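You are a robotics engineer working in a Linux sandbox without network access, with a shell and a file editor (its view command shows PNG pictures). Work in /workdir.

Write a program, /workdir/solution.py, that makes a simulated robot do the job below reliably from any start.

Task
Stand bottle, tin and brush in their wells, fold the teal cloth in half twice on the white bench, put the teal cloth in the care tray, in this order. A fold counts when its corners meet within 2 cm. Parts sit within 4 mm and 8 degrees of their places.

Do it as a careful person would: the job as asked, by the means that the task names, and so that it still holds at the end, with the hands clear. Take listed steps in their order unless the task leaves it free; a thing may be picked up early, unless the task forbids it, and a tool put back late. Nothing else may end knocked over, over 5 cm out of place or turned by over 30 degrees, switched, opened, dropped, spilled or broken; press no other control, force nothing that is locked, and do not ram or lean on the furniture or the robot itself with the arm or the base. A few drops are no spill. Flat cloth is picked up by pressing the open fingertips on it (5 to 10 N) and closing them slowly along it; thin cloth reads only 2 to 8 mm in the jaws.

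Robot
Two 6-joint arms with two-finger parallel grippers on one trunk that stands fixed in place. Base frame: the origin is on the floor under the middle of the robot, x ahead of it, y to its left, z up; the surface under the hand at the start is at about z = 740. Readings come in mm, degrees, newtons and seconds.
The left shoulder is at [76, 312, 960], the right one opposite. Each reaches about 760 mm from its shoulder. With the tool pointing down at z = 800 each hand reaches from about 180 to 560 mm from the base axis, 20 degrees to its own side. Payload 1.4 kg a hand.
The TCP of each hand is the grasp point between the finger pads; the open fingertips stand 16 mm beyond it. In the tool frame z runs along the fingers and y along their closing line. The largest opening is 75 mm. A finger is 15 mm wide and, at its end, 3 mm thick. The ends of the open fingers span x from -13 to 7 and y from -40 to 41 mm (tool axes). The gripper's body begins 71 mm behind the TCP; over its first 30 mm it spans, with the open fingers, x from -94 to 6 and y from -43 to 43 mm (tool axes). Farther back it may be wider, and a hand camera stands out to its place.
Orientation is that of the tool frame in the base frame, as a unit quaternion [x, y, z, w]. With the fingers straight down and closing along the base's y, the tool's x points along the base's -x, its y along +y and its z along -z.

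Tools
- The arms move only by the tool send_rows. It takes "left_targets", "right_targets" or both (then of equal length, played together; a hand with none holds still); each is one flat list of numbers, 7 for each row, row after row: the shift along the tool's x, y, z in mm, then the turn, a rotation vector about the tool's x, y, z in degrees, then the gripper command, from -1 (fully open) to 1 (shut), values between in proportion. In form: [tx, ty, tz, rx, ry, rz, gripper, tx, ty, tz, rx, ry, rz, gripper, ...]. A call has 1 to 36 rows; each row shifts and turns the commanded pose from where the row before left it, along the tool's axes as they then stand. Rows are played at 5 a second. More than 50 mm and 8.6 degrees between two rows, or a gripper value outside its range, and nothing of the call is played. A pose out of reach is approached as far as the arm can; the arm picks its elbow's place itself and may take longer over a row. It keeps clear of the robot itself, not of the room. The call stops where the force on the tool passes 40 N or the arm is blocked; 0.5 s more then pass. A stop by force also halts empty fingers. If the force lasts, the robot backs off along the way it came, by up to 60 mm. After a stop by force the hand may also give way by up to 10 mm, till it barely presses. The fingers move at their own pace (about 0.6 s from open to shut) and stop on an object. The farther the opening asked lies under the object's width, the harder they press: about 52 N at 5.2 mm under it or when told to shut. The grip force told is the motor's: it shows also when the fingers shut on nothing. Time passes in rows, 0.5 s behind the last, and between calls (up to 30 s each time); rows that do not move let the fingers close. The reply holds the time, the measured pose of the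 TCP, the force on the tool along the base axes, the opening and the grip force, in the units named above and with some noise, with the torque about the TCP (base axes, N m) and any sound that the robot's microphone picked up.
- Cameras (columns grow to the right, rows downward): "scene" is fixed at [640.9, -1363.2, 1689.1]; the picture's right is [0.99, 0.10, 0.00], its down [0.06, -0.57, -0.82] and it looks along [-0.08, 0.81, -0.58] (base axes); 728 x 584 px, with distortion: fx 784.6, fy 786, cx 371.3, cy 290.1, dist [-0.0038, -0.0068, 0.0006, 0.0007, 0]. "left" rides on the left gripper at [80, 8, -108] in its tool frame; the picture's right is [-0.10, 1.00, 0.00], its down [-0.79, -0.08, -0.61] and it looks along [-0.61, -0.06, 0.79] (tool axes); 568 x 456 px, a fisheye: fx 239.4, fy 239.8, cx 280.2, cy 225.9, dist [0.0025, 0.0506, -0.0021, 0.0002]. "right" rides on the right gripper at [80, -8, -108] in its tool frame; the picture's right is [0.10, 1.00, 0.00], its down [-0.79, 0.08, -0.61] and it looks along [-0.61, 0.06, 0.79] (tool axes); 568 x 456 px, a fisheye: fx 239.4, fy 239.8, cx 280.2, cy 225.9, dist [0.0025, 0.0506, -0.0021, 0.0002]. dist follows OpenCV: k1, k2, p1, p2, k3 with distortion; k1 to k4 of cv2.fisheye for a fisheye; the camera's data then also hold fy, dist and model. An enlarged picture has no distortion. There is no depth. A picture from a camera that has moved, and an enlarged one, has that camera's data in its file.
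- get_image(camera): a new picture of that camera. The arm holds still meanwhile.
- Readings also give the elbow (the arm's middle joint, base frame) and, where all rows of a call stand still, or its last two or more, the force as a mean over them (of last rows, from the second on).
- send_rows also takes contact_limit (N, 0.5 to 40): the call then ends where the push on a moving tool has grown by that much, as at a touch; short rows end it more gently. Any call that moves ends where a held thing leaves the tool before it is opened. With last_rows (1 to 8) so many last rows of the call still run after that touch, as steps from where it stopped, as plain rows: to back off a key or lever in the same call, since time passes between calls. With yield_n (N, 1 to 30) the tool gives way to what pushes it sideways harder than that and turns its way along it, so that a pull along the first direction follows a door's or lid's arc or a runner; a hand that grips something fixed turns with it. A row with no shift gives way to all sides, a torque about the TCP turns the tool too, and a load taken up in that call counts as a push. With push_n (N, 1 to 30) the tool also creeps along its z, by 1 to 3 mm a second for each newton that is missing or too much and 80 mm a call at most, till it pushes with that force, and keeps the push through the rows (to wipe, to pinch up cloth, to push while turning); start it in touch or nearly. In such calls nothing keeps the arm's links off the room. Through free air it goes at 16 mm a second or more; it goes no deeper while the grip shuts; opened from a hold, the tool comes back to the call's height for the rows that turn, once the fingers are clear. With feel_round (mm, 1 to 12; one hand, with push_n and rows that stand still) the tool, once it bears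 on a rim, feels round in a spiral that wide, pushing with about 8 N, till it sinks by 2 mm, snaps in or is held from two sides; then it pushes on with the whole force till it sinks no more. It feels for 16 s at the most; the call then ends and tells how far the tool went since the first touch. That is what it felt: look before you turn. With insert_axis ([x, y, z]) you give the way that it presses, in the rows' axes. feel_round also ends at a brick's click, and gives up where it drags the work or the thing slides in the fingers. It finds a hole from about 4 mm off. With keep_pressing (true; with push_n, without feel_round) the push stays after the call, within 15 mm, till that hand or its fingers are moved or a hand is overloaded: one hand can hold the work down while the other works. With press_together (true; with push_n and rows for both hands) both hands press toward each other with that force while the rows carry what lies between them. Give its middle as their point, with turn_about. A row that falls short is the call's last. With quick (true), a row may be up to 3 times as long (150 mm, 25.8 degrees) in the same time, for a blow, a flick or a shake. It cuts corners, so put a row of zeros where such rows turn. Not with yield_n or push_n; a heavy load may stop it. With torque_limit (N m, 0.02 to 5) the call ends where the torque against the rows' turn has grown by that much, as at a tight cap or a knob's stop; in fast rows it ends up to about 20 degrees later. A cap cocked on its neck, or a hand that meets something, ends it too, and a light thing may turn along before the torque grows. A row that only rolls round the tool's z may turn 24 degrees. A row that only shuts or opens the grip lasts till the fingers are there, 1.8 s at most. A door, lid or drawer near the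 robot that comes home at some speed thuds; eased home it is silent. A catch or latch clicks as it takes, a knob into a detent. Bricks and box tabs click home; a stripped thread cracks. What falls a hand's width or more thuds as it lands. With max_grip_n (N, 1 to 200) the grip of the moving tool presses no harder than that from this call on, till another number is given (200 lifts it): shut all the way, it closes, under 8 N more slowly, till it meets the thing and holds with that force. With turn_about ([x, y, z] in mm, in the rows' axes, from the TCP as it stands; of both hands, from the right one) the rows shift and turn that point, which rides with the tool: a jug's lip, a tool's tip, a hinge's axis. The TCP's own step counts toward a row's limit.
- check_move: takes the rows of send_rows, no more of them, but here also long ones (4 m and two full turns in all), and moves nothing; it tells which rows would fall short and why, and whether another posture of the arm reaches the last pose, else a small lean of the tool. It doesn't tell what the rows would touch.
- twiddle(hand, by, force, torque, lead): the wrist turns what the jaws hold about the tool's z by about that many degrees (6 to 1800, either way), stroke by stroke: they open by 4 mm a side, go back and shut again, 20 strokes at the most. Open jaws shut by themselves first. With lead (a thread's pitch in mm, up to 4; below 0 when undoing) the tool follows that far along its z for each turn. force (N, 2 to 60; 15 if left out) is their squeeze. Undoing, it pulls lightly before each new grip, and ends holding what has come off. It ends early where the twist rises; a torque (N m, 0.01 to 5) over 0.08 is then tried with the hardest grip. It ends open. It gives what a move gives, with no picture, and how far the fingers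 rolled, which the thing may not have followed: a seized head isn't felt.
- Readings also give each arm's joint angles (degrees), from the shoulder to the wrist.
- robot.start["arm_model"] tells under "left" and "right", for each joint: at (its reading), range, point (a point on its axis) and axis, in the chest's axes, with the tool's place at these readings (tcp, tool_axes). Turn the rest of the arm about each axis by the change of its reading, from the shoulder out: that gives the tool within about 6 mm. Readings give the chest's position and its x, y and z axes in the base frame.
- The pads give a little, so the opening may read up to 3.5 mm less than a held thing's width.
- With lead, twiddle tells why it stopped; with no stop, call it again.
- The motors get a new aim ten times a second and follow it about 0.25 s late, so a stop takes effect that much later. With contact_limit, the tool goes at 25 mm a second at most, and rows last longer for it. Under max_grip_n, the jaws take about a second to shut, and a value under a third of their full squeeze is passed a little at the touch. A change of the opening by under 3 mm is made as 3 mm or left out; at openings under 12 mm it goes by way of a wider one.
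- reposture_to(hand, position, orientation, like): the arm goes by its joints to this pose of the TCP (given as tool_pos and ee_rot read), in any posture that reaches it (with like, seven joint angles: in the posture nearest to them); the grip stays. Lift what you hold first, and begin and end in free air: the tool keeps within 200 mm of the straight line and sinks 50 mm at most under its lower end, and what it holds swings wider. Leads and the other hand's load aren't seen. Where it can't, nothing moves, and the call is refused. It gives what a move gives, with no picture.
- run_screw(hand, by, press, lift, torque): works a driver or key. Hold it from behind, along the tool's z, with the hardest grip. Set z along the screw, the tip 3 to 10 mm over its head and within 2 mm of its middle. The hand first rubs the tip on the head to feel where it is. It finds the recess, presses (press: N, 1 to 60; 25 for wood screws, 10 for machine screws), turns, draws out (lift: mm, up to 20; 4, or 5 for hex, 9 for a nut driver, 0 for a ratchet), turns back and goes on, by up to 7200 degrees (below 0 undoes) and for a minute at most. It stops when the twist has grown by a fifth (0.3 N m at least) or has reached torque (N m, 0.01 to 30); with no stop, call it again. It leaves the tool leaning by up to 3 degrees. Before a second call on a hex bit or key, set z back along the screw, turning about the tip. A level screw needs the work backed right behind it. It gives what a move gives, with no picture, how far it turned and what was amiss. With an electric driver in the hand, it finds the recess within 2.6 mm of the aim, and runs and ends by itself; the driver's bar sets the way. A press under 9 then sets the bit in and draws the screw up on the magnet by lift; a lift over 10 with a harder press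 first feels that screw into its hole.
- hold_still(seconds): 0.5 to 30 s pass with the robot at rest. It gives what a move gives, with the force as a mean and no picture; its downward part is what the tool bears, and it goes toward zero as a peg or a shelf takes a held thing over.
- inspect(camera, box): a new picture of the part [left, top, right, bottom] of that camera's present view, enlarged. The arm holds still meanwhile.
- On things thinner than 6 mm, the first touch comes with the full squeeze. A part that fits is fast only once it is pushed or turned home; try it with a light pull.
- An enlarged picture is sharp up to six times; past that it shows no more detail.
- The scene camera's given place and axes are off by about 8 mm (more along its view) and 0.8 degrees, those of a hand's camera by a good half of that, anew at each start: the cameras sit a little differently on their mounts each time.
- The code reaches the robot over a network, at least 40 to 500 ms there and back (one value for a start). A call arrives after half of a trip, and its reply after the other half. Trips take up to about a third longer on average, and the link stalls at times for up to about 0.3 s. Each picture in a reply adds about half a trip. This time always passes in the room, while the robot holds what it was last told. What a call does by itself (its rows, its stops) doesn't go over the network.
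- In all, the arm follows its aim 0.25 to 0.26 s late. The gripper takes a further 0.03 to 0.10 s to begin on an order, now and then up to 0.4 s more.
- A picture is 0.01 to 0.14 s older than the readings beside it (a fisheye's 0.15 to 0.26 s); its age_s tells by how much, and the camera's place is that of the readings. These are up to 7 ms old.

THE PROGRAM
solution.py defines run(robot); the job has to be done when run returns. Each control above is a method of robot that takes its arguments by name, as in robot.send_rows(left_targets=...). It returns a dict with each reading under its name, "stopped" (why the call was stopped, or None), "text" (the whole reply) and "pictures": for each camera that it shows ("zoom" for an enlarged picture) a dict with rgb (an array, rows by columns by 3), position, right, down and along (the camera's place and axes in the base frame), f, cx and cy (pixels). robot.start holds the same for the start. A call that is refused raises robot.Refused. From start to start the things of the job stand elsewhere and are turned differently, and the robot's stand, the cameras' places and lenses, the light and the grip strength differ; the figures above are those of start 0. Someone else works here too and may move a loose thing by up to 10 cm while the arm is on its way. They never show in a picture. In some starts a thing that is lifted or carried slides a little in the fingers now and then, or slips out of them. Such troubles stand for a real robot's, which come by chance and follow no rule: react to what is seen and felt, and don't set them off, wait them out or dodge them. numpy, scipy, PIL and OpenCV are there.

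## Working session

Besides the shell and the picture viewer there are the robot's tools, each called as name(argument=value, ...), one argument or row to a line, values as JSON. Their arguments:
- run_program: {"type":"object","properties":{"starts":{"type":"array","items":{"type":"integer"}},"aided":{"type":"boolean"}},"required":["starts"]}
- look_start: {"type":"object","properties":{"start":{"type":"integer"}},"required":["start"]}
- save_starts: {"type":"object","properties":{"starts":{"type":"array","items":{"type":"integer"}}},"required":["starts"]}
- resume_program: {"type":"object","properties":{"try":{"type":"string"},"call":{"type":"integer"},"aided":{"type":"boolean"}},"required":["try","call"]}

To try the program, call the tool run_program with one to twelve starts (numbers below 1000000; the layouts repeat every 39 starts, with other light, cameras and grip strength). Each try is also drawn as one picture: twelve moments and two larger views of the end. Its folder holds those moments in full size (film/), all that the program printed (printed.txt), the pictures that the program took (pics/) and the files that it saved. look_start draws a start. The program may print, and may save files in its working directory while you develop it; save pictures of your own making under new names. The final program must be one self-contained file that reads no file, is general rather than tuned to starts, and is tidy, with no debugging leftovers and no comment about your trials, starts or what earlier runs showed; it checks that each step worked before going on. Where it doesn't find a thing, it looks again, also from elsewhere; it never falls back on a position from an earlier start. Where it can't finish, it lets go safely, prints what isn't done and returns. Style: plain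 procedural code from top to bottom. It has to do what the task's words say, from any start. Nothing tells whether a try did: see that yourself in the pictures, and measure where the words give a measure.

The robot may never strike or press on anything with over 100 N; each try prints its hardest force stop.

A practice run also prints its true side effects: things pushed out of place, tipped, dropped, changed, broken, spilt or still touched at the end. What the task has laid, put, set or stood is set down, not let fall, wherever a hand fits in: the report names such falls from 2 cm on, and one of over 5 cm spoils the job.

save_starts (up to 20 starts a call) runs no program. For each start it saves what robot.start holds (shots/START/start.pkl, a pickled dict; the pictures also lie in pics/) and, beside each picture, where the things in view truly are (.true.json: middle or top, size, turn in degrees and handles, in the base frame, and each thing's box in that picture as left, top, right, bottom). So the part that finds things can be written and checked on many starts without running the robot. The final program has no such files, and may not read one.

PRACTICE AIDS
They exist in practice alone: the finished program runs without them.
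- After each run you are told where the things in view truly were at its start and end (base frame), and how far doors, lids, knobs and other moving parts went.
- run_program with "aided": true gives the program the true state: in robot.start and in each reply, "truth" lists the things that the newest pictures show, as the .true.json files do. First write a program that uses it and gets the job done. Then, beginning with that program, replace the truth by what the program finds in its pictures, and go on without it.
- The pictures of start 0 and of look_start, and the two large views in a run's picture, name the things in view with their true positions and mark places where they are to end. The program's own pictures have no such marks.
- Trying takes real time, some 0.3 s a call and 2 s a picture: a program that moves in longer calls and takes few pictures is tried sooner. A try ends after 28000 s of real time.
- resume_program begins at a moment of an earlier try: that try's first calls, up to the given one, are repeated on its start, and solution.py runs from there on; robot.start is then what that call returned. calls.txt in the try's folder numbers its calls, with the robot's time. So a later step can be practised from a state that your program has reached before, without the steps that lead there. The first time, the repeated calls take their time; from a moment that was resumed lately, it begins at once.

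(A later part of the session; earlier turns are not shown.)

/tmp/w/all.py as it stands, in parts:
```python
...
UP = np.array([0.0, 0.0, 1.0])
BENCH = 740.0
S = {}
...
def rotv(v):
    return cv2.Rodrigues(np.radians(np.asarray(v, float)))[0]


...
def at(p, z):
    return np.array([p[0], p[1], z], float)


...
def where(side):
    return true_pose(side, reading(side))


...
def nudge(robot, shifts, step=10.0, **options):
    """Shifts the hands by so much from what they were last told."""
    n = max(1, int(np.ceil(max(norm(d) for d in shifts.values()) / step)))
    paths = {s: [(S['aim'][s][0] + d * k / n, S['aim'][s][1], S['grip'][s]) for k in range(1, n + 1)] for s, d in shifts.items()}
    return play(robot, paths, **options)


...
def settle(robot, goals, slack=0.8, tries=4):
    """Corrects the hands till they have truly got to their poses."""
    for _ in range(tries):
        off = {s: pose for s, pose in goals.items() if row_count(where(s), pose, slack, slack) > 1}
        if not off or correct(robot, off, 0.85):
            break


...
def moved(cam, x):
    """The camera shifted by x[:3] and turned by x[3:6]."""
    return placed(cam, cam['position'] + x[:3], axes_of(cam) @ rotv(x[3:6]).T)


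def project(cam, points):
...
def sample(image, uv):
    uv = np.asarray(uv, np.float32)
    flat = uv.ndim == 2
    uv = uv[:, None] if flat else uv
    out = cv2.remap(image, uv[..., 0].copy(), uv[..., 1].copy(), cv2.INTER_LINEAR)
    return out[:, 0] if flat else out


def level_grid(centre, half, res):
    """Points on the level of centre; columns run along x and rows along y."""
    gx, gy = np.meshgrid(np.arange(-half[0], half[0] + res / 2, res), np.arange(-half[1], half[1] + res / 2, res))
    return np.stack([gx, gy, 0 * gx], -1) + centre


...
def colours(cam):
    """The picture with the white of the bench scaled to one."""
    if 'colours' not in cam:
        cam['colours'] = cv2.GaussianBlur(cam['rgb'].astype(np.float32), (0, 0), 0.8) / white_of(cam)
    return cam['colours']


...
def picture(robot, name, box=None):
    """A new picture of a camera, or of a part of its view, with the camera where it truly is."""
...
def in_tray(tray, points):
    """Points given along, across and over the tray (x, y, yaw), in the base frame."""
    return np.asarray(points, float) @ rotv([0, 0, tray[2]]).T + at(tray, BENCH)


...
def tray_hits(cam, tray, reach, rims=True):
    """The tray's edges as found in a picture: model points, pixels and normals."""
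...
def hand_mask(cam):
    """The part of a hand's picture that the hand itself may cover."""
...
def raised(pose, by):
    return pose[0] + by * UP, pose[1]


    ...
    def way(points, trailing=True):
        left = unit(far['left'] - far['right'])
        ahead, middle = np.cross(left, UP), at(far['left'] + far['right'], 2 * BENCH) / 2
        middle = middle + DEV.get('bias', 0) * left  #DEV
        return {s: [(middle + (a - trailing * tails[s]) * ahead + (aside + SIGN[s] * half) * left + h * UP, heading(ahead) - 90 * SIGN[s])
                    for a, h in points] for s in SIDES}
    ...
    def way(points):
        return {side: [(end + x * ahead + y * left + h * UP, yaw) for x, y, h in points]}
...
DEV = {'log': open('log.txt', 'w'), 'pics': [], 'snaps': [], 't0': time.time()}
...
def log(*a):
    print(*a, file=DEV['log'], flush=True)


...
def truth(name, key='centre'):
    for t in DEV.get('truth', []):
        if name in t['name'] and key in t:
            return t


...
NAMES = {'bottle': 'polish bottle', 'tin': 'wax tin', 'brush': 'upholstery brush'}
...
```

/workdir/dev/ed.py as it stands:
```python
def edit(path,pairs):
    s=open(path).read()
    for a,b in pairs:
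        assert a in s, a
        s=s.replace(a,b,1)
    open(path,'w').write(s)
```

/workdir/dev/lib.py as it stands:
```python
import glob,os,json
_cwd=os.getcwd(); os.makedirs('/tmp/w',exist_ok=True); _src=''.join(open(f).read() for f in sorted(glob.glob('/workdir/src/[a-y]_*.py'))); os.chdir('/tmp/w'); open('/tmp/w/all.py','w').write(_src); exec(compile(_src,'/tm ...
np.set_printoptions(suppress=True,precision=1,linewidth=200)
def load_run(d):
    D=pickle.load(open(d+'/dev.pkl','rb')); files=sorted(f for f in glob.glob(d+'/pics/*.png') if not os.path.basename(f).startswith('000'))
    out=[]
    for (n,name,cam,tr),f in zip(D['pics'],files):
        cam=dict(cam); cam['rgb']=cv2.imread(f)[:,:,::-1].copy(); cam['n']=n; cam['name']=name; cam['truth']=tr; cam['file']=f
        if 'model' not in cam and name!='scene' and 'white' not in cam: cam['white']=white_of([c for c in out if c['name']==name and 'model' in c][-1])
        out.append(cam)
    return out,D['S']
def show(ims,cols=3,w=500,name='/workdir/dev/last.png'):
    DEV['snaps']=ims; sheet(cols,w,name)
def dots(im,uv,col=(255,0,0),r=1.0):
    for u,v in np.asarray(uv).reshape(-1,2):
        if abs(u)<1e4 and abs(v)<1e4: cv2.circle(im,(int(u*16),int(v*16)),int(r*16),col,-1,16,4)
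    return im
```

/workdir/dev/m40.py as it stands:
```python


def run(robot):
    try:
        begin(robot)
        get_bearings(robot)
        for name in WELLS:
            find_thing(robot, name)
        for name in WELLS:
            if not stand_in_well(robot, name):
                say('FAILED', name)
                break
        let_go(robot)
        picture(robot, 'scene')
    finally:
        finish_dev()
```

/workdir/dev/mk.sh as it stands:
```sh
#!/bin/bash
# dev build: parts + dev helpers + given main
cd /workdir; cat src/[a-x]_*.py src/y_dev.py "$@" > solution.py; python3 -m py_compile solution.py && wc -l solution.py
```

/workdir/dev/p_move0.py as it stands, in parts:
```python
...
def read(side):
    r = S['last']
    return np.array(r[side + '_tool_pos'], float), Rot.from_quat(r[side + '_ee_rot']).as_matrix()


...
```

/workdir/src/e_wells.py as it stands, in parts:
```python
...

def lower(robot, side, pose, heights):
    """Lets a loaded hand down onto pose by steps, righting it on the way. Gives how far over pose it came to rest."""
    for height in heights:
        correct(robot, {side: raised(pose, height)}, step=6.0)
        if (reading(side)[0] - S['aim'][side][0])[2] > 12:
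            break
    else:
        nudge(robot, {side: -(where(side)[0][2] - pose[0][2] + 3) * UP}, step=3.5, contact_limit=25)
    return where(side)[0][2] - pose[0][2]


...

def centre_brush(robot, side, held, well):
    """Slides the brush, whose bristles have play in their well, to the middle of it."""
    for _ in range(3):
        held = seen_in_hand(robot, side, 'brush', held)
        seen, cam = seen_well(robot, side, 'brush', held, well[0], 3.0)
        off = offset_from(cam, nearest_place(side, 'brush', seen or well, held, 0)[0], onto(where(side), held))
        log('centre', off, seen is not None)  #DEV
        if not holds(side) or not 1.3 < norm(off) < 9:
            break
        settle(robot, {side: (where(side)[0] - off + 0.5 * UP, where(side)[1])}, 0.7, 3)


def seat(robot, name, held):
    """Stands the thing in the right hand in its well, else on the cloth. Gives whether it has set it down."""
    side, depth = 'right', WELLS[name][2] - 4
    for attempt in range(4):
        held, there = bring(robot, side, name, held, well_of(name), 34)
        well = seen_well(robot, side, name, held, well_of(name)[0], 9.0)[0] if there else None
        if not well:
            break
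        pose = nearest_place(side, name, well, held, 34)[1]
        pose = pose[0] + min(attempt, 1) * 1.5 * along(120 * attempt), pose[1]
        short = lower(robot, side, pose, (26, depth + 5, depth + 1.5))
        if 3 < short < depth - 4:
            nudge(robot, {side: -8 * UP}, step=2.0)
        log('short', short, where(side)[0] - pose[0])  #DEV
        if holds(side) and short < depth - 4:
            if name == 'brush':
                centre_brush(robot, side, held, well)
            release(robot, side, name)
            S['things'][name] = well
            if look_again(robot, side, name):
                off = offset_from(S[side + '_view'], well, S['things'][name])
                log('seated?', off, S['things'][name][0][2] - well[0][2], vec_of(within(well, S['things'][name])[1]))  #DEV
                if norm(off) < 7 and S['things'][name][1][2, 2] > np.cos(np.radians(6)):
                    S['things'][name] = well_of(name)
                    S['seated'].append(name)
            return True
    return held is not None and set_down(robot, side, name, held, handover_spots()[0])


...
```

```bash
cd /workdir && cat > dev/a77.py <<'EOF'
exec(open('/workdir/dev/lib.py').read())
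import sys
from multiprocessing import Pool
def one(d):
    P,S0=load_run(d); S.update(S0)
    cam=[p for p in P if p['name']=='right'][3]; tray=S['tray']
    light=np.log(cv2.GaussianBlur(colours(cam).mean(2),(0,0),0.5)+0.03); lin=colours(cam).mean(2)
    x=np.zeros(6)
    for reach in (12,6,3,2):
        now=moved(cam,x); now['hand_mask']=hand_mask(cam)
        local,hits,n,rim=tray_hits(now,tray,reach,rims=False)
        x=least_squares(lambda x:np.r_[np.sum((project(moved(cam,x),in_tray(tray,local))-hits)*n,1),x/[25,25,15,4,4,4]],x,loss='cauchy',f_scale=max(.5,reach/5)).x
    now=moved(cam,x); now['hand_mask']=hand_mask(cam); now['colours']=colours(cam)
    sides=[int(np.sum(local[:,1]>108)),int(np.sum(local[:,1]<-108)),int(np.sum(local[:,0]>142)),int(np.sum(local[:,0]<-142))]
    grid=level_grid(np.array([110,-60,18.]),(45,62),0.2)
    im=sample(cam['rgb'],project(now,in_tray(tray,grid))).astype(np.float32).mean(2)
    g2=level_grid(np.array([110,0,23.5]),(45,120),0.2)
    im2=sample(cam['rgb'],project(now,in_tray(tray,g2))).astype(np.float32).mean(2)
    return d,sides,(now['position']-at(tray,BENCH))@rotv([0,0,tray[2]]),im/np.median(im),im2/np.median(im2)
with Pool(8) as p: R=p.map(one,sorted(sum([glob.glob(f'/workdir/runs/{r}_start*') for r in sys.argv[1:]],[])))
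for r in R: print(r[0][-10:],r[1],r[2])
ok=[r for r in R if min(r[1][:3])>12]
m=np.mean([r[3] for r in ok],0); cv2.imwrite('/workdir/dev/last.png',np.clip(m*110,0,255).astype(np.uint8))
prof=m[:,175:275].mean(1); ys=np.arange(-122,2.1,0.2); dp=gaussian_filter1d(prof,1.5,order=1)
print([(round(ys[i],1),round(dp[i]*100,1)) for i in range(2,len(ys)-2) if abs(dp[i])>0.002 and abs(dp[i])==np.abs(dp[i-2:i+3]).max()])
prof=m[200:420].mean(0); xs=np.arange(65,155.1,0.2); dp=gaussian_filter1d(prof,1.5,order=1)
print([(round(xs[i],1),round(dp[i]*100,1)) for i in range(2,len(xs)-2) if abs(dp[i])>0.002 and abs(dp[i])==np.abs(dp[i-2:i+3]).max()])
EOF
python3 dev/a77.py 081 082 2>&1 | sed 's/np.float[0-9]*//g'
```

```text
_start1003 [57, 14, 43, 13] [-24.9 -34.8 257.4]
_start1009 [57, 16, 43, 15] [-27.9 -40.2 265.5]
_start1033 [57, 13, 43, 12] [-23.1 -30.2 255.9]
_start1041 [57, 18, 43, 17] [-30.  -44.5 258. ]
_start1044 [57, 13, 43, 12] [-18.2 -34.6 259. ]
_start1055 [57, 15, 43, 13] [-24.1 -37.3 258.6]
_start1086 [57, 16, 43, 15] [-29.  -42.7 261.1]
_start1088 [57, 13, 43, 11] [-16.3 -36.1 253.6]
_start1089 [53, 13, 43, 12] [-25.4 -34.5 257.7]
_start1097 [57, 15, 43, 14] [-24.5 -40.9 260.4]
_start1116 [57, 15, 43, 12] [-34.3 -42.7 252. ]
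81_start44 [57, 16, 43, 16] [-26.2 -48.6 266.5]
_start1003 [57, 15, 43, 14] [-25.4 -34.1 258.4]
_start1044 [57, 12, 43, 11] [-17.  -34.1 258.2]
_start1055 [57, 16, 43, 13] [-26.  -38.2 259.6]
_start1086 [57, 15, 43, 15] [-28.2 -42.  261.3]
_start1088 [57, 13, 43, 10] [-14.9 -35.9 251.7]
_start1097 [57, 14, 43, 14] [-23.4 -42.9 259.9]
82_start39 [57, 16, 43, 15] [-23.9 -45.6 262.9]
82_start41 [57, 16, 43, 15] [-26.5 -40.9 255.9]
82_start42 [57, 16, 43, 14] [-24.2 -39.8 253.8]
82_start44 [57, 16, 43, 16] [-27.  -48.6 267.1]
82_start46 [53, 16, 43, 16] [-24.4 -47.  262.4]
82_start59 [57, 14, 43, 13] [-19.4 -38.9 257.3]
[((-121.4), (-0.6)), ((-116.8), (-1.1)), ((-113.4), (-8.1)), ((-111.0), (-7.2)), ((-103.2), (9.7)), ((-101.0), (-3.6)), ((-99.4), (-5.6)), ((-96.4), (1.3)), ((-92.4), (1.3)), ((-83.4), (0.3)), ((-80.6), (0.3)), ((-78.8), (0.3)), ((-32.6), (-0.2)), ((-29.4), (-0.2)), ((-22.2), (-0.7)), ((-17.2), (4.4)), ((-13.8), (-6.3)), ((-7.6), (-0.3)), ((-5.0), (6.0)), ((-2.0), (-3.8)), ((1.6), (0.5))]
[((65.6), (-0.7)), ((68.4), (-2.1)), ((71.8), (0.6)), ((75.8), (5.6)), ((79.8), (-7.2)), ((84.2), (-2.9)), ((90.0), (8.7)), ((92.2), (-2.7)), ((98.0), (0.5)), ((114.6), (-0.5)), ((118.8), (-4.4)), ((121.8), (0.2)), ((125.8), (6.9)), ((130.2), (-4.7)), ((134.2), (-1.3)), ((139.8), (1.2)), ((147.2), (4.2)), ((149.4), (5.8)), ((154.4), (0.4))]
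```

View /workdir/dev/last.png

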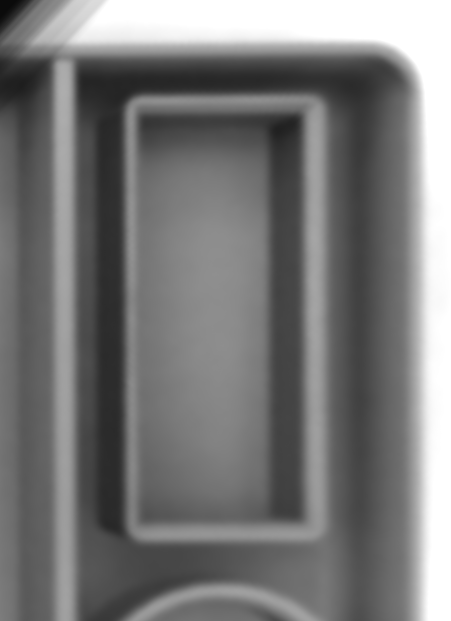

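```bash
cd /workdir && cp src/e_wells.py dev/e_wells_centre.py && python3 - <<'EOF'
import sys,re
sys.path.insert(0,'dev'); from ed import edit
s=open('src/e_wells.py').read()
a=s.index('def centre_brush('); b=s.index('def seat(')
s=s[:a]+s[b:]
open('src/e_wells.py','w').write(s)
edit('src/e_wells.py',[
('''def lower(robot, side, pose, heights):
    """Lets a loaded hand down onto pose by steps, righting it on the way. Gives how far over pose it came to rest."""
''','''def lower(robot, side, pose, heights, home=True):
    """Lets a loaded hand down through heights over pose, righting it on the way, and then home. Gives how far over pose it stays."""
'''),
("""        nudge(robot, {side: -(where(side)[0][2] - pose[0][2] + 3) * UP}, step=3.5, contact_limit=25)
""","""        left = where(side)[0][2] - pose[0][2]
        if home:
            nudge(robot, {side: -(left + 3) * UP}, step=3.5, contact_limit=25)
        elif left < heights[-1] + 4:
            settle(robot, {side: raised(pose, heights[-1])}, 0.7, 4)
"""),
("""        short = lower(robot, side, pose, (26, depth + 5, depth + 1.5))
        if 3 < short < depth - 4:
            nudge(robot, {side: -8 * UP}, step=2.0)
""","""
        # The brush has play in its well, and would skid off the middle if it were pressed home.
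        if name == 'brush':
            short = lower(robot, side, pose, (26, depth + 5, depth + 1.5, 8, 2.5), False)
        else:
            short = lower(robot, side, pose, (26, depth + 5, depth + 1.5))
            if 3 < short < depth - 4:
                nudge(robot, {side: -8 * UP}, step=2.0)
"""),
("""            if name == 'brush':
                centre_brush(robot, side, held, well)
""","""            picture(robot, side, [200, 100, 360, 260])  #DEV
            log('before release', truth(NAMES[name]))  #DEV
"""),
])
EOF
dev/mk.sh dev/m40.py
```

```text
2434 solution.py
```

run_program(
  starts=[59,39,1097,1003,1044,1055,76,46,1041,2003,42,2010],
  aided=true,
)

```text
start 59: the program ran to its end; ended at 353 s after 320 calls; force stops 0; side effects: none; picture: runs/088_start59/film.png
truly, at the start (base frame, mm): polish bottle middle [772.0, 242.0, 797.0], turned 103.0 degrees; wax tin middle [569.0, 413.0, 756.0], turned 44.0 degrees; upholstery brush middle [495.0, 292.0, 758.0], turned 69.0 degrees; teal cloth middle [529.0, 42.0, 741.0], its own corners [[342.0, 208.0, 741.0], [366.0, -135.0, 741.0], [707.0, -117.0, 741.0], [683.0, 225.0, 741.0]], 100% lying open; white bench top [645.0, 35.0, 740.0], turned -90.0 degrees; care tray top [461.0, -275.0, 744.0], turned -90.0 degrees; care tray middle [495.0, -275.0, 752.0], turned -90.0 degrees
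truly, at the end (base frame, mm): polish bottle middle [605.0, -194.0, 801.0], turned 36.0 degrees; wax tin middle [607.0, -252.0, 760.0], turned 28.0 degrees; upholstery brush middle [607.0, -333.0, 762.0], turned 90.0 degrees; teal cloth middle [529.0, 42.0, 741.0], its own corners [[342.0, 208.0, 741.0], [366.0, -135.0, 741.0], [707.0, -117.0, 741.0], [683.0, 225.0, 741.0]], 100% lying open; white bench top [645.0, 35.0, 740.0], turned -90.0 degrees; care tray top [461.0, -275.0, 744.0], turned -90.0 degrees; care tray middle [495.0, -275.0, 752.0], turned -90.0 degrees

start 39: the program ran to its end; ended at 481 s after 348 calls; force stops 0; side effects: none; picture: runs/088_start39/film.png
truly, at the start (base frame, mm): polish bottle middle [370.0, 341.0, 797.0], turned 27.0 degrees; wax tin middle [521.0, 271.0, 756.0], turned -97.0 degrees; upholstery brush middle [617.0, 298.0, 758.0], turned 25.0 degrees; teal cloth middle [520.0, -2.0, 741.0], its own corners [[345.0, 176.0, 741.0], [345.0, -167.0, 741.0], [687.0, -173.0, 741.0], [686.0, 170.0, 741.0]], 100% lying open; white bench top [645.0, -15.0, 740.0], turned -90.0 degrees; care tray top [461.0, -325.0, 744.0], turned -90.0 degrees; care tray middle [495.0, -325.0, 752.0], turned -90.0 degrees
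truly, at the end (base frame, mm): polish bottle middle [606.0, -244.0, 801.0], turned -62.0 degrees; wax tin middle [605.0, -300.0, 760.0], turned -126.0 degrees; upholstery brush middle [604.0, -382.0, 762.0], turned 90.0 degrees; teal cloth middle [520.0, -2.0, 741.0], its own corners [[345.0, 176.0, 741.0], [345.0, -167.0, 741.0], [687.0, -173.0, 741.0], [686.0, 170.0, 741.0]], 100% lying open; white bench top [645.0, -15.0, 740.0], turned -90.0 degrees; care tray top [461.0, -325.0, 744.0], turned -90.0 degrees; care tray middle [495.0, -325.0, 752.0], turned -90.0 degrees

start 1097: the program ran to its end; ended at 286 s after 266 calls; force stops 0; side effects: none; picture: runs/088_start1097/film.png
truly, at the start (base frame, mm): polish bottle middle [652.0, 180.0, 797.0], turned -18.0 degrees; wax tin middle [407.0, 175.0, 756.0], turned 32.0 degrees; upholstery brush middle [372.0, 318.0, 758.0], turned -107.0 degrees; teal cloth middle [554.0, -48.0, 741.0], its own corners [[378.0, 130.0, 741.0], [379.0, -213.0, 741.0], [721.0, -219.0, 741.0], [720.0, 124.0, 741.0]], 100% lying open; white bench top [645.0, -65.0, 740.0], turned -90.0 degrees; care tray top [461.0, -375.0, 744.0], turned -90.0 degrees; care tray middle [495.0, -375.0, 752.0], turned -90.0 degrees
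truly, at the end (base frame, mm): polish bottle middle [605.0, -293.0, 801.0], turned -78.0 degrees; wax tin middle [605.0, -353.0, 760.0], turned 30.0 degrees; upholstery brush middle [603.0, -434.0, 762.0], turned -89.0 degrees; teal cloth middle [554.0, -48.0, 741.0], its own corners [[378.0, 130.0, 741.0], [379.0, -213.0, 741.0], [721.0, -219.0, 741.0], [720.0, 124.0, 741.0]], 100% lying open; white bench top [645.0, -65.0, 740.0], turned -90.0 degrees; care tray top [461.0, -375.0, 744.0], turned -90.0 degrees; care tray middle [495.0, -375.0, 752.0], turned -90.0 degrees

start 1003: the program ran to its end; ended at 334 s after 264 calls; force stops 0; side effects: none; picture: runs/088_start1003/film.png
truly, at the start (base frame, mm): polish bottle middle [346.0, 192.0, 797.0], turned 123.0 degrees; wax tin middle [283.0, 331.0, 756.0], turned 102.0 degrees; upholstery brush middle [698.0, 212.0, 758.0], turned -43.0 degrees; teal cloth middle [493.0, -50.0, 741.0], its own corners [[306.0, 116.0, 741.0], [330.0, -227.0, 741.0], [671.0, -210.0, 741.0], [647.0, 133.0, 741.0]], 100% lying open; white bench top [595.0, -65.0, 740.0], turned -90.0 degrees; care tray top [411.0, -375.0, 744.0], turned -90.0 degrees; care tray middle [445.0, -375.0, 752.0], turned -90.0 degrees
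truly, at the end (base frame, mm): polish bottle middle [555.0, -293.0, 801.0], turned 60.0 degrees; wax tin middle [555.0, -353.0, 760.0], turned 75.0 degrees; upholstery brush middle [554.0, -434.0, 762.0], turned 90.0 degrees; teal cloth middle [493.0, -50.0, 741.0], its own corners [[306.0, 116.0, 741.0], [330.0, -227.0, 741.0], [671.0, -210.0, 741.0], [647.0, 133.0, 741.0]], 100% lying open; white bench top [595.0, -65.0, 740.0], turned -90.0 degrees; care tray top [411.0, -375.0, 744.0], turned -90.0 degrees; care tray middle [445.0, -375.0, 752.0], turned -90.0 degrees

start 1044: the program ran to its end; ended at 331 s after 265 calls; force stops 0; side effects: none; picture: runs/088_start1044/film.png
truly, at the start (base frame, mm): polish bottle middle [655.0, 358.0, 797.0], turned 3.0 degrees; wax tin middle [499.0, 308.0, 756.0], turned 168.0 degrees; upholstery brush middle [344.0, 345.0, 758.0], turned 17.0 degrees; teal cloth middle [517.0, 44.0, 741.0], its own corners [[337.0, 218.0, 741.0], [346.0, -125.0, 741.0], [688.0, -123.0, 741.0], [679.0, 220.0, 741.0]], 100% lying open; white bench top [595.0, 35.0, 740.0], turned -90.0 degrees; care tray top [411.0, -275.0, 744.0], turned -90.0 degrees; care tray middle [445.0, -275.0, 752.0], turned -90.0 degrees
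truly, at the end (base frame, mm): polish bottle middle [556.0, -194.0, 801.0], turned -79.0 degrees; wax tin middle [555.0, -252.0, 760.0], turned 155.0 degrees; upholstery brush middle [554.0, -335.0, 762.0], turned -90.0 degrees; teal cloth middle [517.0, 44.0, 741.0], its own corners [[337.0, 218.0, 741.0], [346.0, -125.0, 741.0], [688.0, -123.0, 741.0], [679.0, 220.0, 741.0]], 100% lying open; white bench top [595.0, 35.0, 740.0], turned -90.0 degrees; care tray top [411.0, -275.0, 744.0], turned -90.0 degrees; care tray middle [445.0, -275.0, 752.0], turned -90.0 degrees

start 1055: the program ran to its end; ended at 329 s after 258 calls; force stops 0; side effects: none; picture: runs/088_start1055/film.png
truly, at the start (base frame, mm): polish bottle middle [345.0, 266.0, 797.0], turned 108.0 degrees; wax tin middle [505.0, 276.0, 756.0], turned 173.0 degrees; upholstery brush middle [419.0, 324.0, 758.0], turned 65.0 degrees; teal cloth middle [482.0, 43.0, 741.0], its own corners [[289.0, 202.0, 741.0], [325.0, -139.0, 741.0], [666.0, -110.0, 741.0], [629.0, 232.0, 741.0]], 100% lying open; white bench top [595.0, 35.0, 740.0], turned -90.0 degrees; care tray top [411.0, -275.0, 744.0], turned -90.0 degrees; care tray middle [445.0, -275.0, 752.0], turned -90.0 degrees
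truly, at the end (base frame, mm): polish bottle middle [555.0, -192.0, 801.0], turned 45.0 degrees; wax tin middle [555.0, -252.0, 760.0], turned 164.0 degrees; upholstery brush middle [555.0, -334.0, 762.0], turned -89.0 degrees; teal cloth middle [482.0, 43.0, 741.0], its own corners [[289.0, 202.0, 741.0], [325.0, -139.0, 741.0], [666.0, -110.0, 741.0], [629.0, 232.0, 741.0]], 100% lying open; white bench top [595.0, 35.0, 740.0], turned -90.0 degrees; care tray top [411.0, -275.0, 744.0], turned -90.0 degrees

start 76: the program ran to its end; ended at 407 s after 273 calls; force stops 0; side effects: none; picture: runs/088_start76/film.png
truly, at the start (base frame, mm): polish bottle middle [440.0, 261.0, 797.0], turned -43.0 degrees; wax tin middle [561.0, 242.0, 756.0], turned 129.0 degrees; upholstery brush middle [479.0, 366.0, 758.0], turned -28.0 degrees; teal cloth middle [539.0, 9.0, 741.0], its own corners [[361.0, 185.0, 741.0], [366.0, -158.0, 741.0], [708.0, -160.0, 741.0], [703.0, 183.0, 741.0]], 100% lying open; white bench top [595.0, -15.0, 740.0], turned -90.0 degrees; care tray top [411.0, -325.0, 744.0], turned -90.0 degrees; care tray middle [445.0, -325.0, 752.0], turned -90.0 degrees
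truly, at the end (base frame, mm): polish bottle middle [555.0, -244.0, 801.0], turned -103.0 degrees; wax tin middle [555.0, -302.0, 760.0], turned 122.0 degrees; upholstery brush middle [554.0, -385.0, 762.0], turned -90.0 degrees; teal cloth middle [539.0, 9.0, 741.0], its own corners [[361.0, 185.0, 741.0], [366.0, -158.0, 741.0], [708.0, -160.0, 741.0], [703.0, 183.0, 741.0]], 100% lying open; white bench top [595.0, -15.0, 740.0], turned -90.0 degrees; care tray top [411.0, -325.0, 744.0], turned -90.0 degrees

start 46: the program ran to its end; ended at 319 s after 265 calls; force stops 0; side effects: none; picture: runs/088_start46/film.png
truly, at the start (base frame, mm): polish bottle middle [505.0, 324.0, 797.0], turned -9.0 degrees; wax tin middle [633.0, 413.0, 756.0], turned -57.0 degrees; upholstery brush middle [387.0, 293.0, 758.0], turned -1.0 degrees; teal cloth middle [507.0, 35.0, 741.0], its own corners [[310.0, 190.0, 741.0], [355.0, -151.0, 741.0], [694.0, -114.0, 741.0], [650.0, 227.0, 741.0]], 100% lying open; white bench top [645.0, 35.0, 740.0], turned -90.0 degrees; care tray top [461.0, -275.0, 744.0], turned -90.0 degrees; care tray middle [495.0, -275.0, 752.0], turned -90.0 degrees
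truly, at the end (base frame, mm): polish bottle middle [605.0, -194.0, 801.0], turned -77.0 degrees; wax tin middle [605.0, -251.0, 760.0], turned -86.0 degrees; upholstery brush middle [605.0, -333.0, 762.0], turned 90.0 degrees; teal cloth middle [507.0, 35.0, 741.0], its own corners [[310.0, 190.0, 741.0], [355.0, -151.0, 741.0], [694.0, -114.0, 741.0], [650.0, 227.0, 741.0]], 100% lying open; white bench top [645.0, 35.0, 740.0], turned -90.0 degrees; care tray top [461.0, -275.0, 744.0], turned -90.0 degrees; care tray middle [495.0, -275.0, 752.0], turned -90.0 degrees

start 1041: the program ran to its end; ended at 374 s after 262 calls; force stops 0; side effects: none; picture: runs/088_start1041/film.png
truly, at the start (base frame, mm): polish bottle middle [471.0, 283.0, 797.0], turned 39.0 degrees; wax tin middle [617.0, 320.0, 756.0], turned 163.0 degrees; upholstery brush middle [381.0, 302.0, 758.0], turned 52.0 degrees; teal cloth middle [436.0, 32.0, 741.0], its own corners [[232.0, 177.0, 741.0], [293.0, -161.0, 741.0], [630.0, -107.0, 741.0], [569.0, 230.0, 741.0]], 100% lying open; white bench top [545.0, -15.0, 740.0], turned -90.0 degrees; care tray top [361.0, -325.0, 744.0], turned -90.0 degrees; care tray middle [395.0, -325.0, 752.0], turned -90.0 degrees
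truly, at the end (base frame, mm): polish bottle middle [505.0, -244.0, 801.0], turned -41.0 degrees; wax tin middle [507.0, -301.0, 760.0], turned 153.0 degrees; upholstery brush middle [502.0, -385.0, 762.0], turned -90.0 degrees; teal cloth middle [436.0, 32.0, 741.0], its own corners [[232.0, 177.0, 741.0], [293.0, -161.0, 741.0], [630.0, -107.0, 741.0], [569.0, 230.0, 741.0]], 100% lying open; white bench top [545.0, -15.0, 740.0], turned -90.0 degrees; care tray top [361.0, -325.0, 744.0], turned -90.0 degrees; care tray middle [395.0, -325.0, 752.0], turned -90.0 degrees

start 2003: the program ran to its end; ended at 250 s after 235 calls; force stops 0; side effects: none; picture: runs/088_start2003/film.png
truly, at the start (base frame, mm): polish bottle middle [334.0, 268.0, 797.0], turned 72.0 degrees; wax tin middle [545.0, 179.0, 756.0], turned -86.0 degrees; upholstery brush middle [483.0, 282.0, 758.0], turned -94.0 degrees; teal cloth middle [472.0, -52.0, 741.0], its own corners [[301.0, 130.0, 741.0], [293.0, -213.0, 741.0], [635.0, -227.0, 741.0], [642.0, 116.0, 741.0]], 100% lying open; white bench top [545.0, -65.0, 740.0], turned -90.0 degrees; care tray top [361.0, -375.0, 744.0], turned -90.0 degrees; care tray middle [395.0, -375.0, 752.0], turned -90.0 degrees
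truly, at the end (base frame, mm): polish bottle middle [505.0, -294.0, 801.0], turned -2.0 degrees; wax tin middle [505.0, -351.0, 760.0], turned -76.0 degrees; upholstery brush middle [504.0, -435.0, 762.0], turned -90.0 degrees; teal cloth middle [472.0, -52.0, 741.0], its own corners [[301.0, 130.0, 741.0], [293.0, -213.0, 741.0], [635.0, -227.0, 741.0], [642.0, 116.0, 741.0]], 100% lying open; white bench top [545.0, -65.0, 740.0], turned -90.0 degrees; care tray top [361.0, -375.0, 744.0], turned -90.0 degrees; care tray middle [395.0, -375.0, 752.0], turned -90.0 degrees

start 42: the program ran to its end; ended at 344 s after 263 calls; force stops 0; side effects: none; picture: runs/088_start42/film.png
truly, at the start (base frame, mm): polish bottle middle [488.0, 393.0, 797.0], turned 159.0 degrees; wax tin middle [574.0, 391.0, 756.0], turned 14.0 degrees; upholstery brush middle [317.0, 338.0, 758.0], turned 120.0 degrees; teal cloth middle [511.0, 112.0, 741.0], its own corners [[332.0, 286.0, 741.0], [340.0, -57.0, 741.0], [681.0, -55.0, 741.0], [673.0, 288.0, 741.0]], 100% lying open; white bench top [595.0, 85.0, 740.0], turned -90.0 degrees; care tray top [411.0, -225.0, 744.0], turned -90.0 degrees; care tray middle [445.0, -225.0, 752.0], turned -90.0 degrees
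truly, at the end (base frame, mm): polish bottle middle [554.0, -144.0, 801.0], turned 81.0 degrees; wax tin middle [553.0, -202.0, 760.0], turned -12.0 degrees; upholstery brush middle [555.0, -283.0, 762.0], turned -90.0 degrees; teal cloth middle [511.0, 112.0, 741.0], its own corners [[332.0, 286.0, 741.0], [340.0, -57.0, 741.0], [681.0, -55.0, 741.0], [673.0, 288.0, 741.0]], 100% lying open; white bench top [595.0, 85.0, 740.0], turned -90.0 degrees; care tray top [411.0, -225.0, 744.0], turned -90.0 degrees; care tray middle [445.0, -225.0, 752.0], turned -90.0 degrees

start 2010: the program ran to its end; ended at 281 s after 238 calls; force stops 0; side effects: none; picture: runs/088_start2010/film.png
truly, at the start (base frame, mm): polish bottle middle [577.0, 257.0, 797.0], turned 112.0 degrees; wax tin middle [477.0, 225.0, 756.0], turned 60.0 degrees; upholstery brush middle [390.0, 304.0, 758.0], turned 172.0 degrees; teal cloth middle [516.0, -1.0, 741.0], its own corners [[321.0, 155.0, 741.0], [362.0, -186.0, 741.0], [702.0, -151.0, 741.0], [661.0, 190.0, 741.0]], 100% lying open; white bench top [645.0, -15.0, 740.0], turned -90.0 degrees; care tray top [461.0, -325.0, 744.0], turned -90.0 degrees; care tray middle [495.0, -325.0, 752.0], turned -90.0 degrees
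truly, at the end (base frame, mm): polish bottle middle [605.0, -244.0, 801.0], turned 47.0 degrees; wax tin middle [606.0, -303.0, 760.0], turned 59.0 degrees; upholstery brush middle [602.0, -385.0, 762.0], turned -90.0 degrees; teal cloth middle [516.0, -1.0, 741.0], its own corners [[321.0, 155.0, 741.0], [362.0, -186.0, 741.0], [702.0, -151.0, 741.0], [661.0, 190.0, 741.0]], 100% lying open; white bench top [645.0, -15.0, 740.0], turned -90.0 degrees; care tray top [461.0, -325.0, 744.0], turned -90.0 degrees; care tray middle [495.0, -325.0, 752.0], turned -90.0 degrees
```

```bash
cd /workdir && ls runs | tail -15 && cat src/e_wells.py
```

```text
085_start2003
086_start2003
087_start2003
088_start1003
088_start1041
088_start1044
088_start1055
088_start1097
088_start2003
088_start2010
088_start39
088_start42
088_start46
088_start59
088_start76


# ---------------------------------------------------------------- standing the things in their wells

# How far a thing may be from where it is thought to be: on a level top, anyhow, and in the fingers.
ON_LEVEL = np.array([6, 6, 1.5, 1.5, 1.5, 8])
ANYHOW = np.array([10, 10, 8, 10, 10, 10])
IN_HAND = np.array([5, 1, 5, 1.5, 8, 1.5])
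WIDE = (12, 7, 4, 2, 1)


def zoom_on(robot, camera, points, margin):
    return close_up(robot, camera, np.concatenate([points + margin * d for d in np.r_[np.eye(3), -np.eye(3)]]))


def refit(robot, camera, name, pose):
    """The pose of a thing that lies free near pose, fitted in an enlarged picture; None where it is not there."""
    cam = zoom_on(robot, camera, points_at(name, pose), 14.0)
    sunk = WELLS[name][2] if norm(pose[0] - well_of(name)[0]) < 10 else -1.0
    found, agree = fit_thing(cam, name, pose, ON_LEVEL, reaches=WIDE[1:], sunk=sunk)
    if agree < 0.75:
        other, better = fit_thing(cam, name, pose, ANYHOW, reaches=WIDE, sunk=sunk)
        if better > max(agree + 0.15, 0.7):
            found, agree = other, better
    log_fit('free', name, found, [agree])  #DEV
    points = points_at(name, found)
    enough = 0.65 if name == 'tin' and not upright(found) else 0.55
    return found if agree > enough and -10 < points[:, 2].min() - BENCH < (32 if tray_gap(points) < 10 else 13) else None


def search(robot, camera, name, places):
    """Looks for a thing at these places in a new picture. Gives its pose or None."""
    cam = picture(robot, camera)
    for toppled in (False,) if name == 'brush' else (False, True):
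        left = places
        for _ in range(3):
            guess, score = spot_thing(cam, name, left, toppled)
            log('spot', name, camera, toppled, None if guess is None else guess[0], score)  #DEV
            if score < 0.55:
                break
            found = refit(robot, camera, name, guess)
            if found:
                return found
            left = left[norm(left - at(middle_of(name, guess), BENCH)) > 20]
    return None


def find_thing(robot, name):
    """Looks for a thing all over the bench, with the scene camera and then from the hands. Gives whether it found it."""
    views = [('scene', None)] + [(s, leaned(s, (at(arm_base(s) + r * along(a * SIGN[s]), BENCH + 205), tool(a * SIGN[s] + turn))))
                                 for s in SIDES for r, a, turn in ((260, 0, 0), (400, 10, 0), (400, -25, 40), (300, -50, 0))]
    for camera, pose in views:
        park(robot, [s for s in SIDES if s != camera])
        if pose:
            travel(robot, {camera: pose})
            wait(robot, [camera])
        found = search(robot, camera, name, bench_points((480, 720), 3.0))
        if found:
            S['things'][name] = found
            return True
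    S['things'].pop(name, None)
    return False


def look_again(robot, side, name):
    """Looks from a hand for a thing at or round its last place. Gives whether it found it."""
    pose = S['things'][name]
    picture(robot, side)
    found = refit(robot, side, name, pose) or search(robot, side, name, level_grid(at(pose[0], BENCH), (140, 140), 2.5).reshape(-1, 3))
    S['things'][name] = found or pose
    return found is not None


def shift_with(grip, name, old, new):
    """The hand's pose after a thing has turned out to lie at new instead of old."""
    axes = long_axis(name, old), long_axis(name, new)
    turn = rotv([0, 0, 0 if axes[0] is None or axes[1] is None else wrap(heading(axes[1]) - heading(axes[0]), 180)])
    return middle_of(name, new) + turn @ (grip[0] - middle_of(name, old)), turn @ grip[1]


def holds(side):
    return width(side) > 8 and squeeze(side) > 15


def seen_in_hand(robot, side, name, held):
    """The pose of a held thing in the hand, which it may have slid or turned in."""
    hand = where(side)
    pose, pads = onto(hand, held), hand[0] + 8 * hand[1][:, 2]
    cam = zoom_on(robot, side, points_at(name, pose), 8.0)
    fits = [fit_thing(cam, name, pose, IN_HAND, hand[1], pads)]
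    if fits[0][1] < 0.7:
        drops = range(0, 70, 10) if name == 'bottle' else (0, 8)
        cam = zoom_on(robot, side, np.r_[points_at(name, pose), points_at(name, raised(pose, -drops[-1]))], 18.0)
        guesses = [shifted(raised(pose, -drop), np.array([0, 0, 0, 0, turn, 0.0]), hand[1], pads) for drop in drops for turn in (0, -14, 14)]
        fits += [fit_thing(cam, name, guess, 2 * IN_HAND, hand[1], pads, WIDE) for guess in guesses]
    pose, agree = max(fits, key=lambda f: f[1])
    log_fit('held', name, pose, [fits[0][1], agree], within(held, within(hand, pose)))  #DEV
    return within(hand, pose) if agree > 0.5 else held


def back_off(robot, side, name):
    take_up([side], 0.5)
    move(robot, {side: leaned(side, backed(where(side), BACK_OFF[name]), 0.0, 12)}, step=12)


def pick(robot, side, name, grip):
    """Takes hold of a thing, looking at it on the way there. Gives its pose in the hand, or None."""
    planned, aim = S['things'][name], grip
    set_grip(robot, [side], 75)
    for stage in ('over', 'before', 'at'):
        before = backed(aim, BACK_OFF[name])
        if stage == 'at':
            found = not any(correct(robot, {side: backed(aim, by)}, step=12.0) for by in (14.0, 1.0))
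            found = found and refit(robot, side, name, S['things'][name])
            S['things'][name] = found or S['things'][name]
        else:
            go_to(robot, {side: over(side, before) if stage == 'over' else before})
            wait(robot, [side])
            found = look_again(robot, side, name) or stage == 'over'
        last, aim = aim, shift_with(grip, name, planned, S['things'][name])
        if not found or row_count(last, aim, 12.0, 8.0) > 1 or upright(planned) != upright(S['things'][name]):
            return back_off(robot, side, name) if stage == 'at' else None
    settle(robot, {side: aim}, 1.3, 2)
    held = within(where(side), found)
    set_grip(robot, [side], 0)
    if not holds(side):
        wait(robot, [side], 2)
    if not holds(side) or abs(width(side) - THICKNESS[name]) > 7:
        set_grip(robot, [side], 75, 2)
        return back_off(robot, side, name)
    return held[0] - [0, middle_of(name, held)[1], 0], held[1]


def sag_of(side):
    return max((S['aim'][side][0] - reading(side)[0])[2], 0.0)


def hoist(robot, side, name, held):
    """Lifts a held thing just clear of the bench, or of the tray where that is under it. Gives the hand's pose there."""
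    points = points_at(name, onto(where(side), held))
    pose = raised(where(side), max(BENCH + (36 if tray_gap(points, 999.0) < 12 else CLEAR[name]) - points[:, 2].min(), 0.0))
    for _ in range(3):
        if where(side)[0][2] < pose[0][2] - 4 and holds(side):
            move(robot, {side: leaned(side, raised(pose, sag_of(side)), 1.0, 24)}, step=8)
    return pose


def bear(robot, side, way):
    """Takes a loaded hand through poses, two at a time. Gives whether it got there with the jaws as wide as before."""
    opening = width(side)
    for k in range(0, len(way), 2):
        if move(robot, {side: way[k:k + 2]}, step=22) or abs(width(side) - opening) > 1.2:
            return False
    return True


def bring(robot, side, name, held, goal, lift):
    """Carries a held thing to lift over goal. Gives its pose in the hand, or None where it is lost, and whether it got there."""
    for _ in range(6):
        start = hoist(robot, side, name, held)
        if not holds(side):
            break
        held = seen_in_hand(robot, side, name, held)
        if points_at(name, onto(where(side), held))[:, 2].min() < BENCH + 9:
            continue
        value, _, pose = best_place(side, name, goal, held, lift)
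        if value < -8 and goal[1] is not None:
            break
        end = raised(pose, lift)
        if bear(robot, side, carry_way(side, name, held, start, end, sag_of(side))):
            correct(robot, {side: leaned(side, end, 3.0, 10)})
        if not holds(side):
            break
        picture(robot, side)
        held = seen_in_hand(robot, side, name, held)
        if norm(onto(where(side), held)[0] - goal[0] - lift * UP) < 16:
            return held, True
    if not holds(side):
        S['things'][name] = standing(at(onto(where(side), held)[0], BENCH), heading(onto(where(side), held)[1][:, 0]))
    return held if holds(side) else None, False


def lower(robot, side, pose, heights, home=True):
    """Lets a loaded hand down through heights over pose, righting it on the way, and then home. Gives how far over pose it stays."""
    for height in heights:
        correct(robot, {side: raised(pose, height)}, step=6.0)
        if (reading(side)[0] - S['aim'][side][0])[2] > 12:
            break
    else:
        left = where(side)[0][2] - pose[0][2]
        if home:
            nudge(robot, {side: -(left + 3) * UP}, step=3.5, contact_limit=25)
        elif left < heights[-1] + 4:
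            settle(robot, {side: raised(pose, heights[-1])}, 0.7, 4)
    return where(side)[0][2] - pose[0][2]


def release(robot, side, name):
    """Lets what the thing stands on bear the load, opens and draws back."""
    here, there = S['aim'][side], raised(reading(side), -1.5)
    rows = straight(here, there, 1 + int(row_count(here, there, 5.0, 2.0)))
    play(robot, {side: [(*pose, S['grip'][side]) for pose in rows]})

    # Fingers that open against the tray's walls would drag it along, so they rise till they open freely.
    for _ in range(3):
        set_grip(robot, [side], THICKNESS[name] + 14, 2)
        if width(side) > THICKNESS[name] + 12:
            break
        set_grip(robot, [side], width(side) - 3)
        nudge(robot, {side: 16 * UP}, step=4.0)
    back_off(robot, side, name)


def set_down(robot, side, name, held, goal):
    """Stands a held thing at a free place, or straight under the hand where it can't get there. Gives whether it stands."""
    held, there = bring(robot, side, name, held, goal, CLEAR[name])
    if held:
        pose = best_place(side, name, goal, held, CLEAR[name])[2]
        if not there:
            pose = raised(where(side), BENCH - points_at(name, onto(where(side), held))[:, 2].min())
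        lower(robot, side, pose, (10, 4))
        foot, axes = onto(where(side), held)
        S['things'][name] = standing(at(foot, CLOTH_LEVEL), heading(axes[:, 0]))
        release(robot, side, name)
    return held is not None


def offset_from(cam, place, pose):
    """How far pose lies beside place, once it is slid along the line of sight to the level of place."""
    line = pose[0] - cam['position']
    return pose[0] - place[0] - line * (pose[0][2] - place[0][2]) / line[2]


def seen_well(robot, side, name, held, guess, span):
    """The pose of the well under a held thing with the picture that shows it; None where it is not there."""
    cam = zoom_on(robot, side, np.r_[around(guess, 36, 20), points_at(name, (guess, well_of(name)[1]))[::3]], 9.0)
    well, agree = fit_well(cam, name, covers(cam, name, onto(where(side), held)), guess, span)
    log_fit('well', name, well, [agree], within(well_of(name), well))  #DEV
    return (standing(well[0], heading(well[1][:, 0])) if agree > 0.6 else None), cam


def nearest_place(side, name, goal, held, lift):
    return min(places_for(side, name, goal, held), key=lambda option: row_count(where(side), raised(option[1], lift), 10.0, 1.0))


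def seat(robot, name, held):
    """Stands the thing in the right hand in its well, else on the cloth. Gives whether it has set it down."""
    side, depth = 'right', WELLS[name][2] - 4
    for attempt in range(4):
        held, there = bring(robot, side, name, held, well_of(name), 34)
        well = seen_well(robot, side, name, held, well_of(name)[0], 9.0)[0] if there else None
        if not well:
            break
        pose = nearest_place(side, name, well, held, 34)[1]
        pose = pose[0] + min(attempt, 1) * 1.5 * along(120 * attempt), pose[1]

        # The brush has play in its well, and would skid off the middle if it were pressed home.
        if name == 'brush':
            short = lower(robot, side, pose, (26, depth + 5, depth + 1.5, 8, 2.5), False)
        else:
            short = lower(robot, side, pose, (26, depth + 5, depth + 1.5))
            if 3 < short < depth - 4:
                nudge(robot, {side: -8 * UP}, step=2.0)
        log('short', short, where(side)[0] - pose[0])  #DEV
        if holds(side) and short < depth - 4:
            picture(robot, side, [200, 100, 360, 260])  #DEV
            log('before release', truth(NAMES[name]))  #DEV
            release(robot, side, name)
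            S['things'][name] = well
            if look_again(robot, side, name):
                off = offset_from(S[side + '_view'], well, S['things'][name])
                log('seated?', off, S['things'][name][0][2] - well[0][2], vec_of(within(well, S['things'][name])[1]))  #DEV
                if norm(off) < 7 and S['things'][name][1][2, 2] > np.cos(np.radians(6)):
                    S['things'][name] = well_of(name)
                    S['seated'].append(name)
            return True
    return held is not None and set_down(robot, side, name, held, handover_spots()[0])


def stand_in_well(robot, name):
    """Takes a thing to its well, by way of the cloth where the right hand can't do it alone. Gives whether it is there."""
    known = handed = False
    for _ in range(12):
        if not known and not find_thing(robot, name):
            break
        side = 'right'
        value, grip, goal = best_grip(side, name, [well_of(name)], 34)
        if value < (-8 if handed else 2):
            options = [(*best_grip(s, name, handover_spots(), CLEAR[name]), s) for s in SIDES]
            value, grip, goal, side = max(options, key=lambda option: option[0])
        log('PLAN', name, side, value, S['things'][name][0], goal[0])  #DEV
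        if value < -12:
            break
        park(robot, [s for s in SIDES if s != side])
        planned = S['things'][name]
        held = pick(robot, side, name, grip)
        if not held:
            known, handed = norm(S['things'][name][0] - planned[0]) > 12, False
            S['missed'] += [] if known else [(side, grip)]
            continue
        known = handed = seat(robot, name, held) if goal[1] is not None else set_down(robot, side, name, held, goal)
        if name in S['seated']:
            return True
        if not known:
            set_grip(robot, [side], 75)
            go_to(robot, {side: over(side, where(side))})
            known = look_again(robot, side, name)
        if goal[1] is not None:
            find_tray(robot)
    return False
```

```bash
cd /workdir && ls runs/088_start59 runs/088_start39; wc -l src/*.py; cat dev/final.sh; cat dev/m40.py
```

```text
runs/088_start39:
calls.txt
dev.pkl
film
film.png
log.txt
pics
printed.txt
solution.py

runs/088_start59:
calls.txt
dev.pkl
film
film.png
log.txt
pics
printed.txt
solution.py
   155 src/a_kin.py
   170 src/b_move.py
   176 src/c_see.py
   393 src/d_survey.py
   250 src/e_plan.py
   241 src/e_things.py
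   310 src/e_wells.py
   521 src/f_cloth.py
    43 src/g_run.py
   159 src/y_dev.py
  2418 total
#!/bin/bash
cd /workdir; cat src/[a-x]_*.py | grep -v '#DEV' > solution.py; python3 -m py_compile solution.py && wc -l solution.py && python3 dev/unused.py


def run(robot):
    try:
        begin(robot)
        get_bearings(robot)
        for name in WELLS:
            find_thing(robot, name)
        for name in WELLS:
            if not stand_in_well(robot, name):
                say('FAILED', name)
                break
        let_go(robot)
        picture(robot, 'scene')
    finally:
        finish_dev()
```

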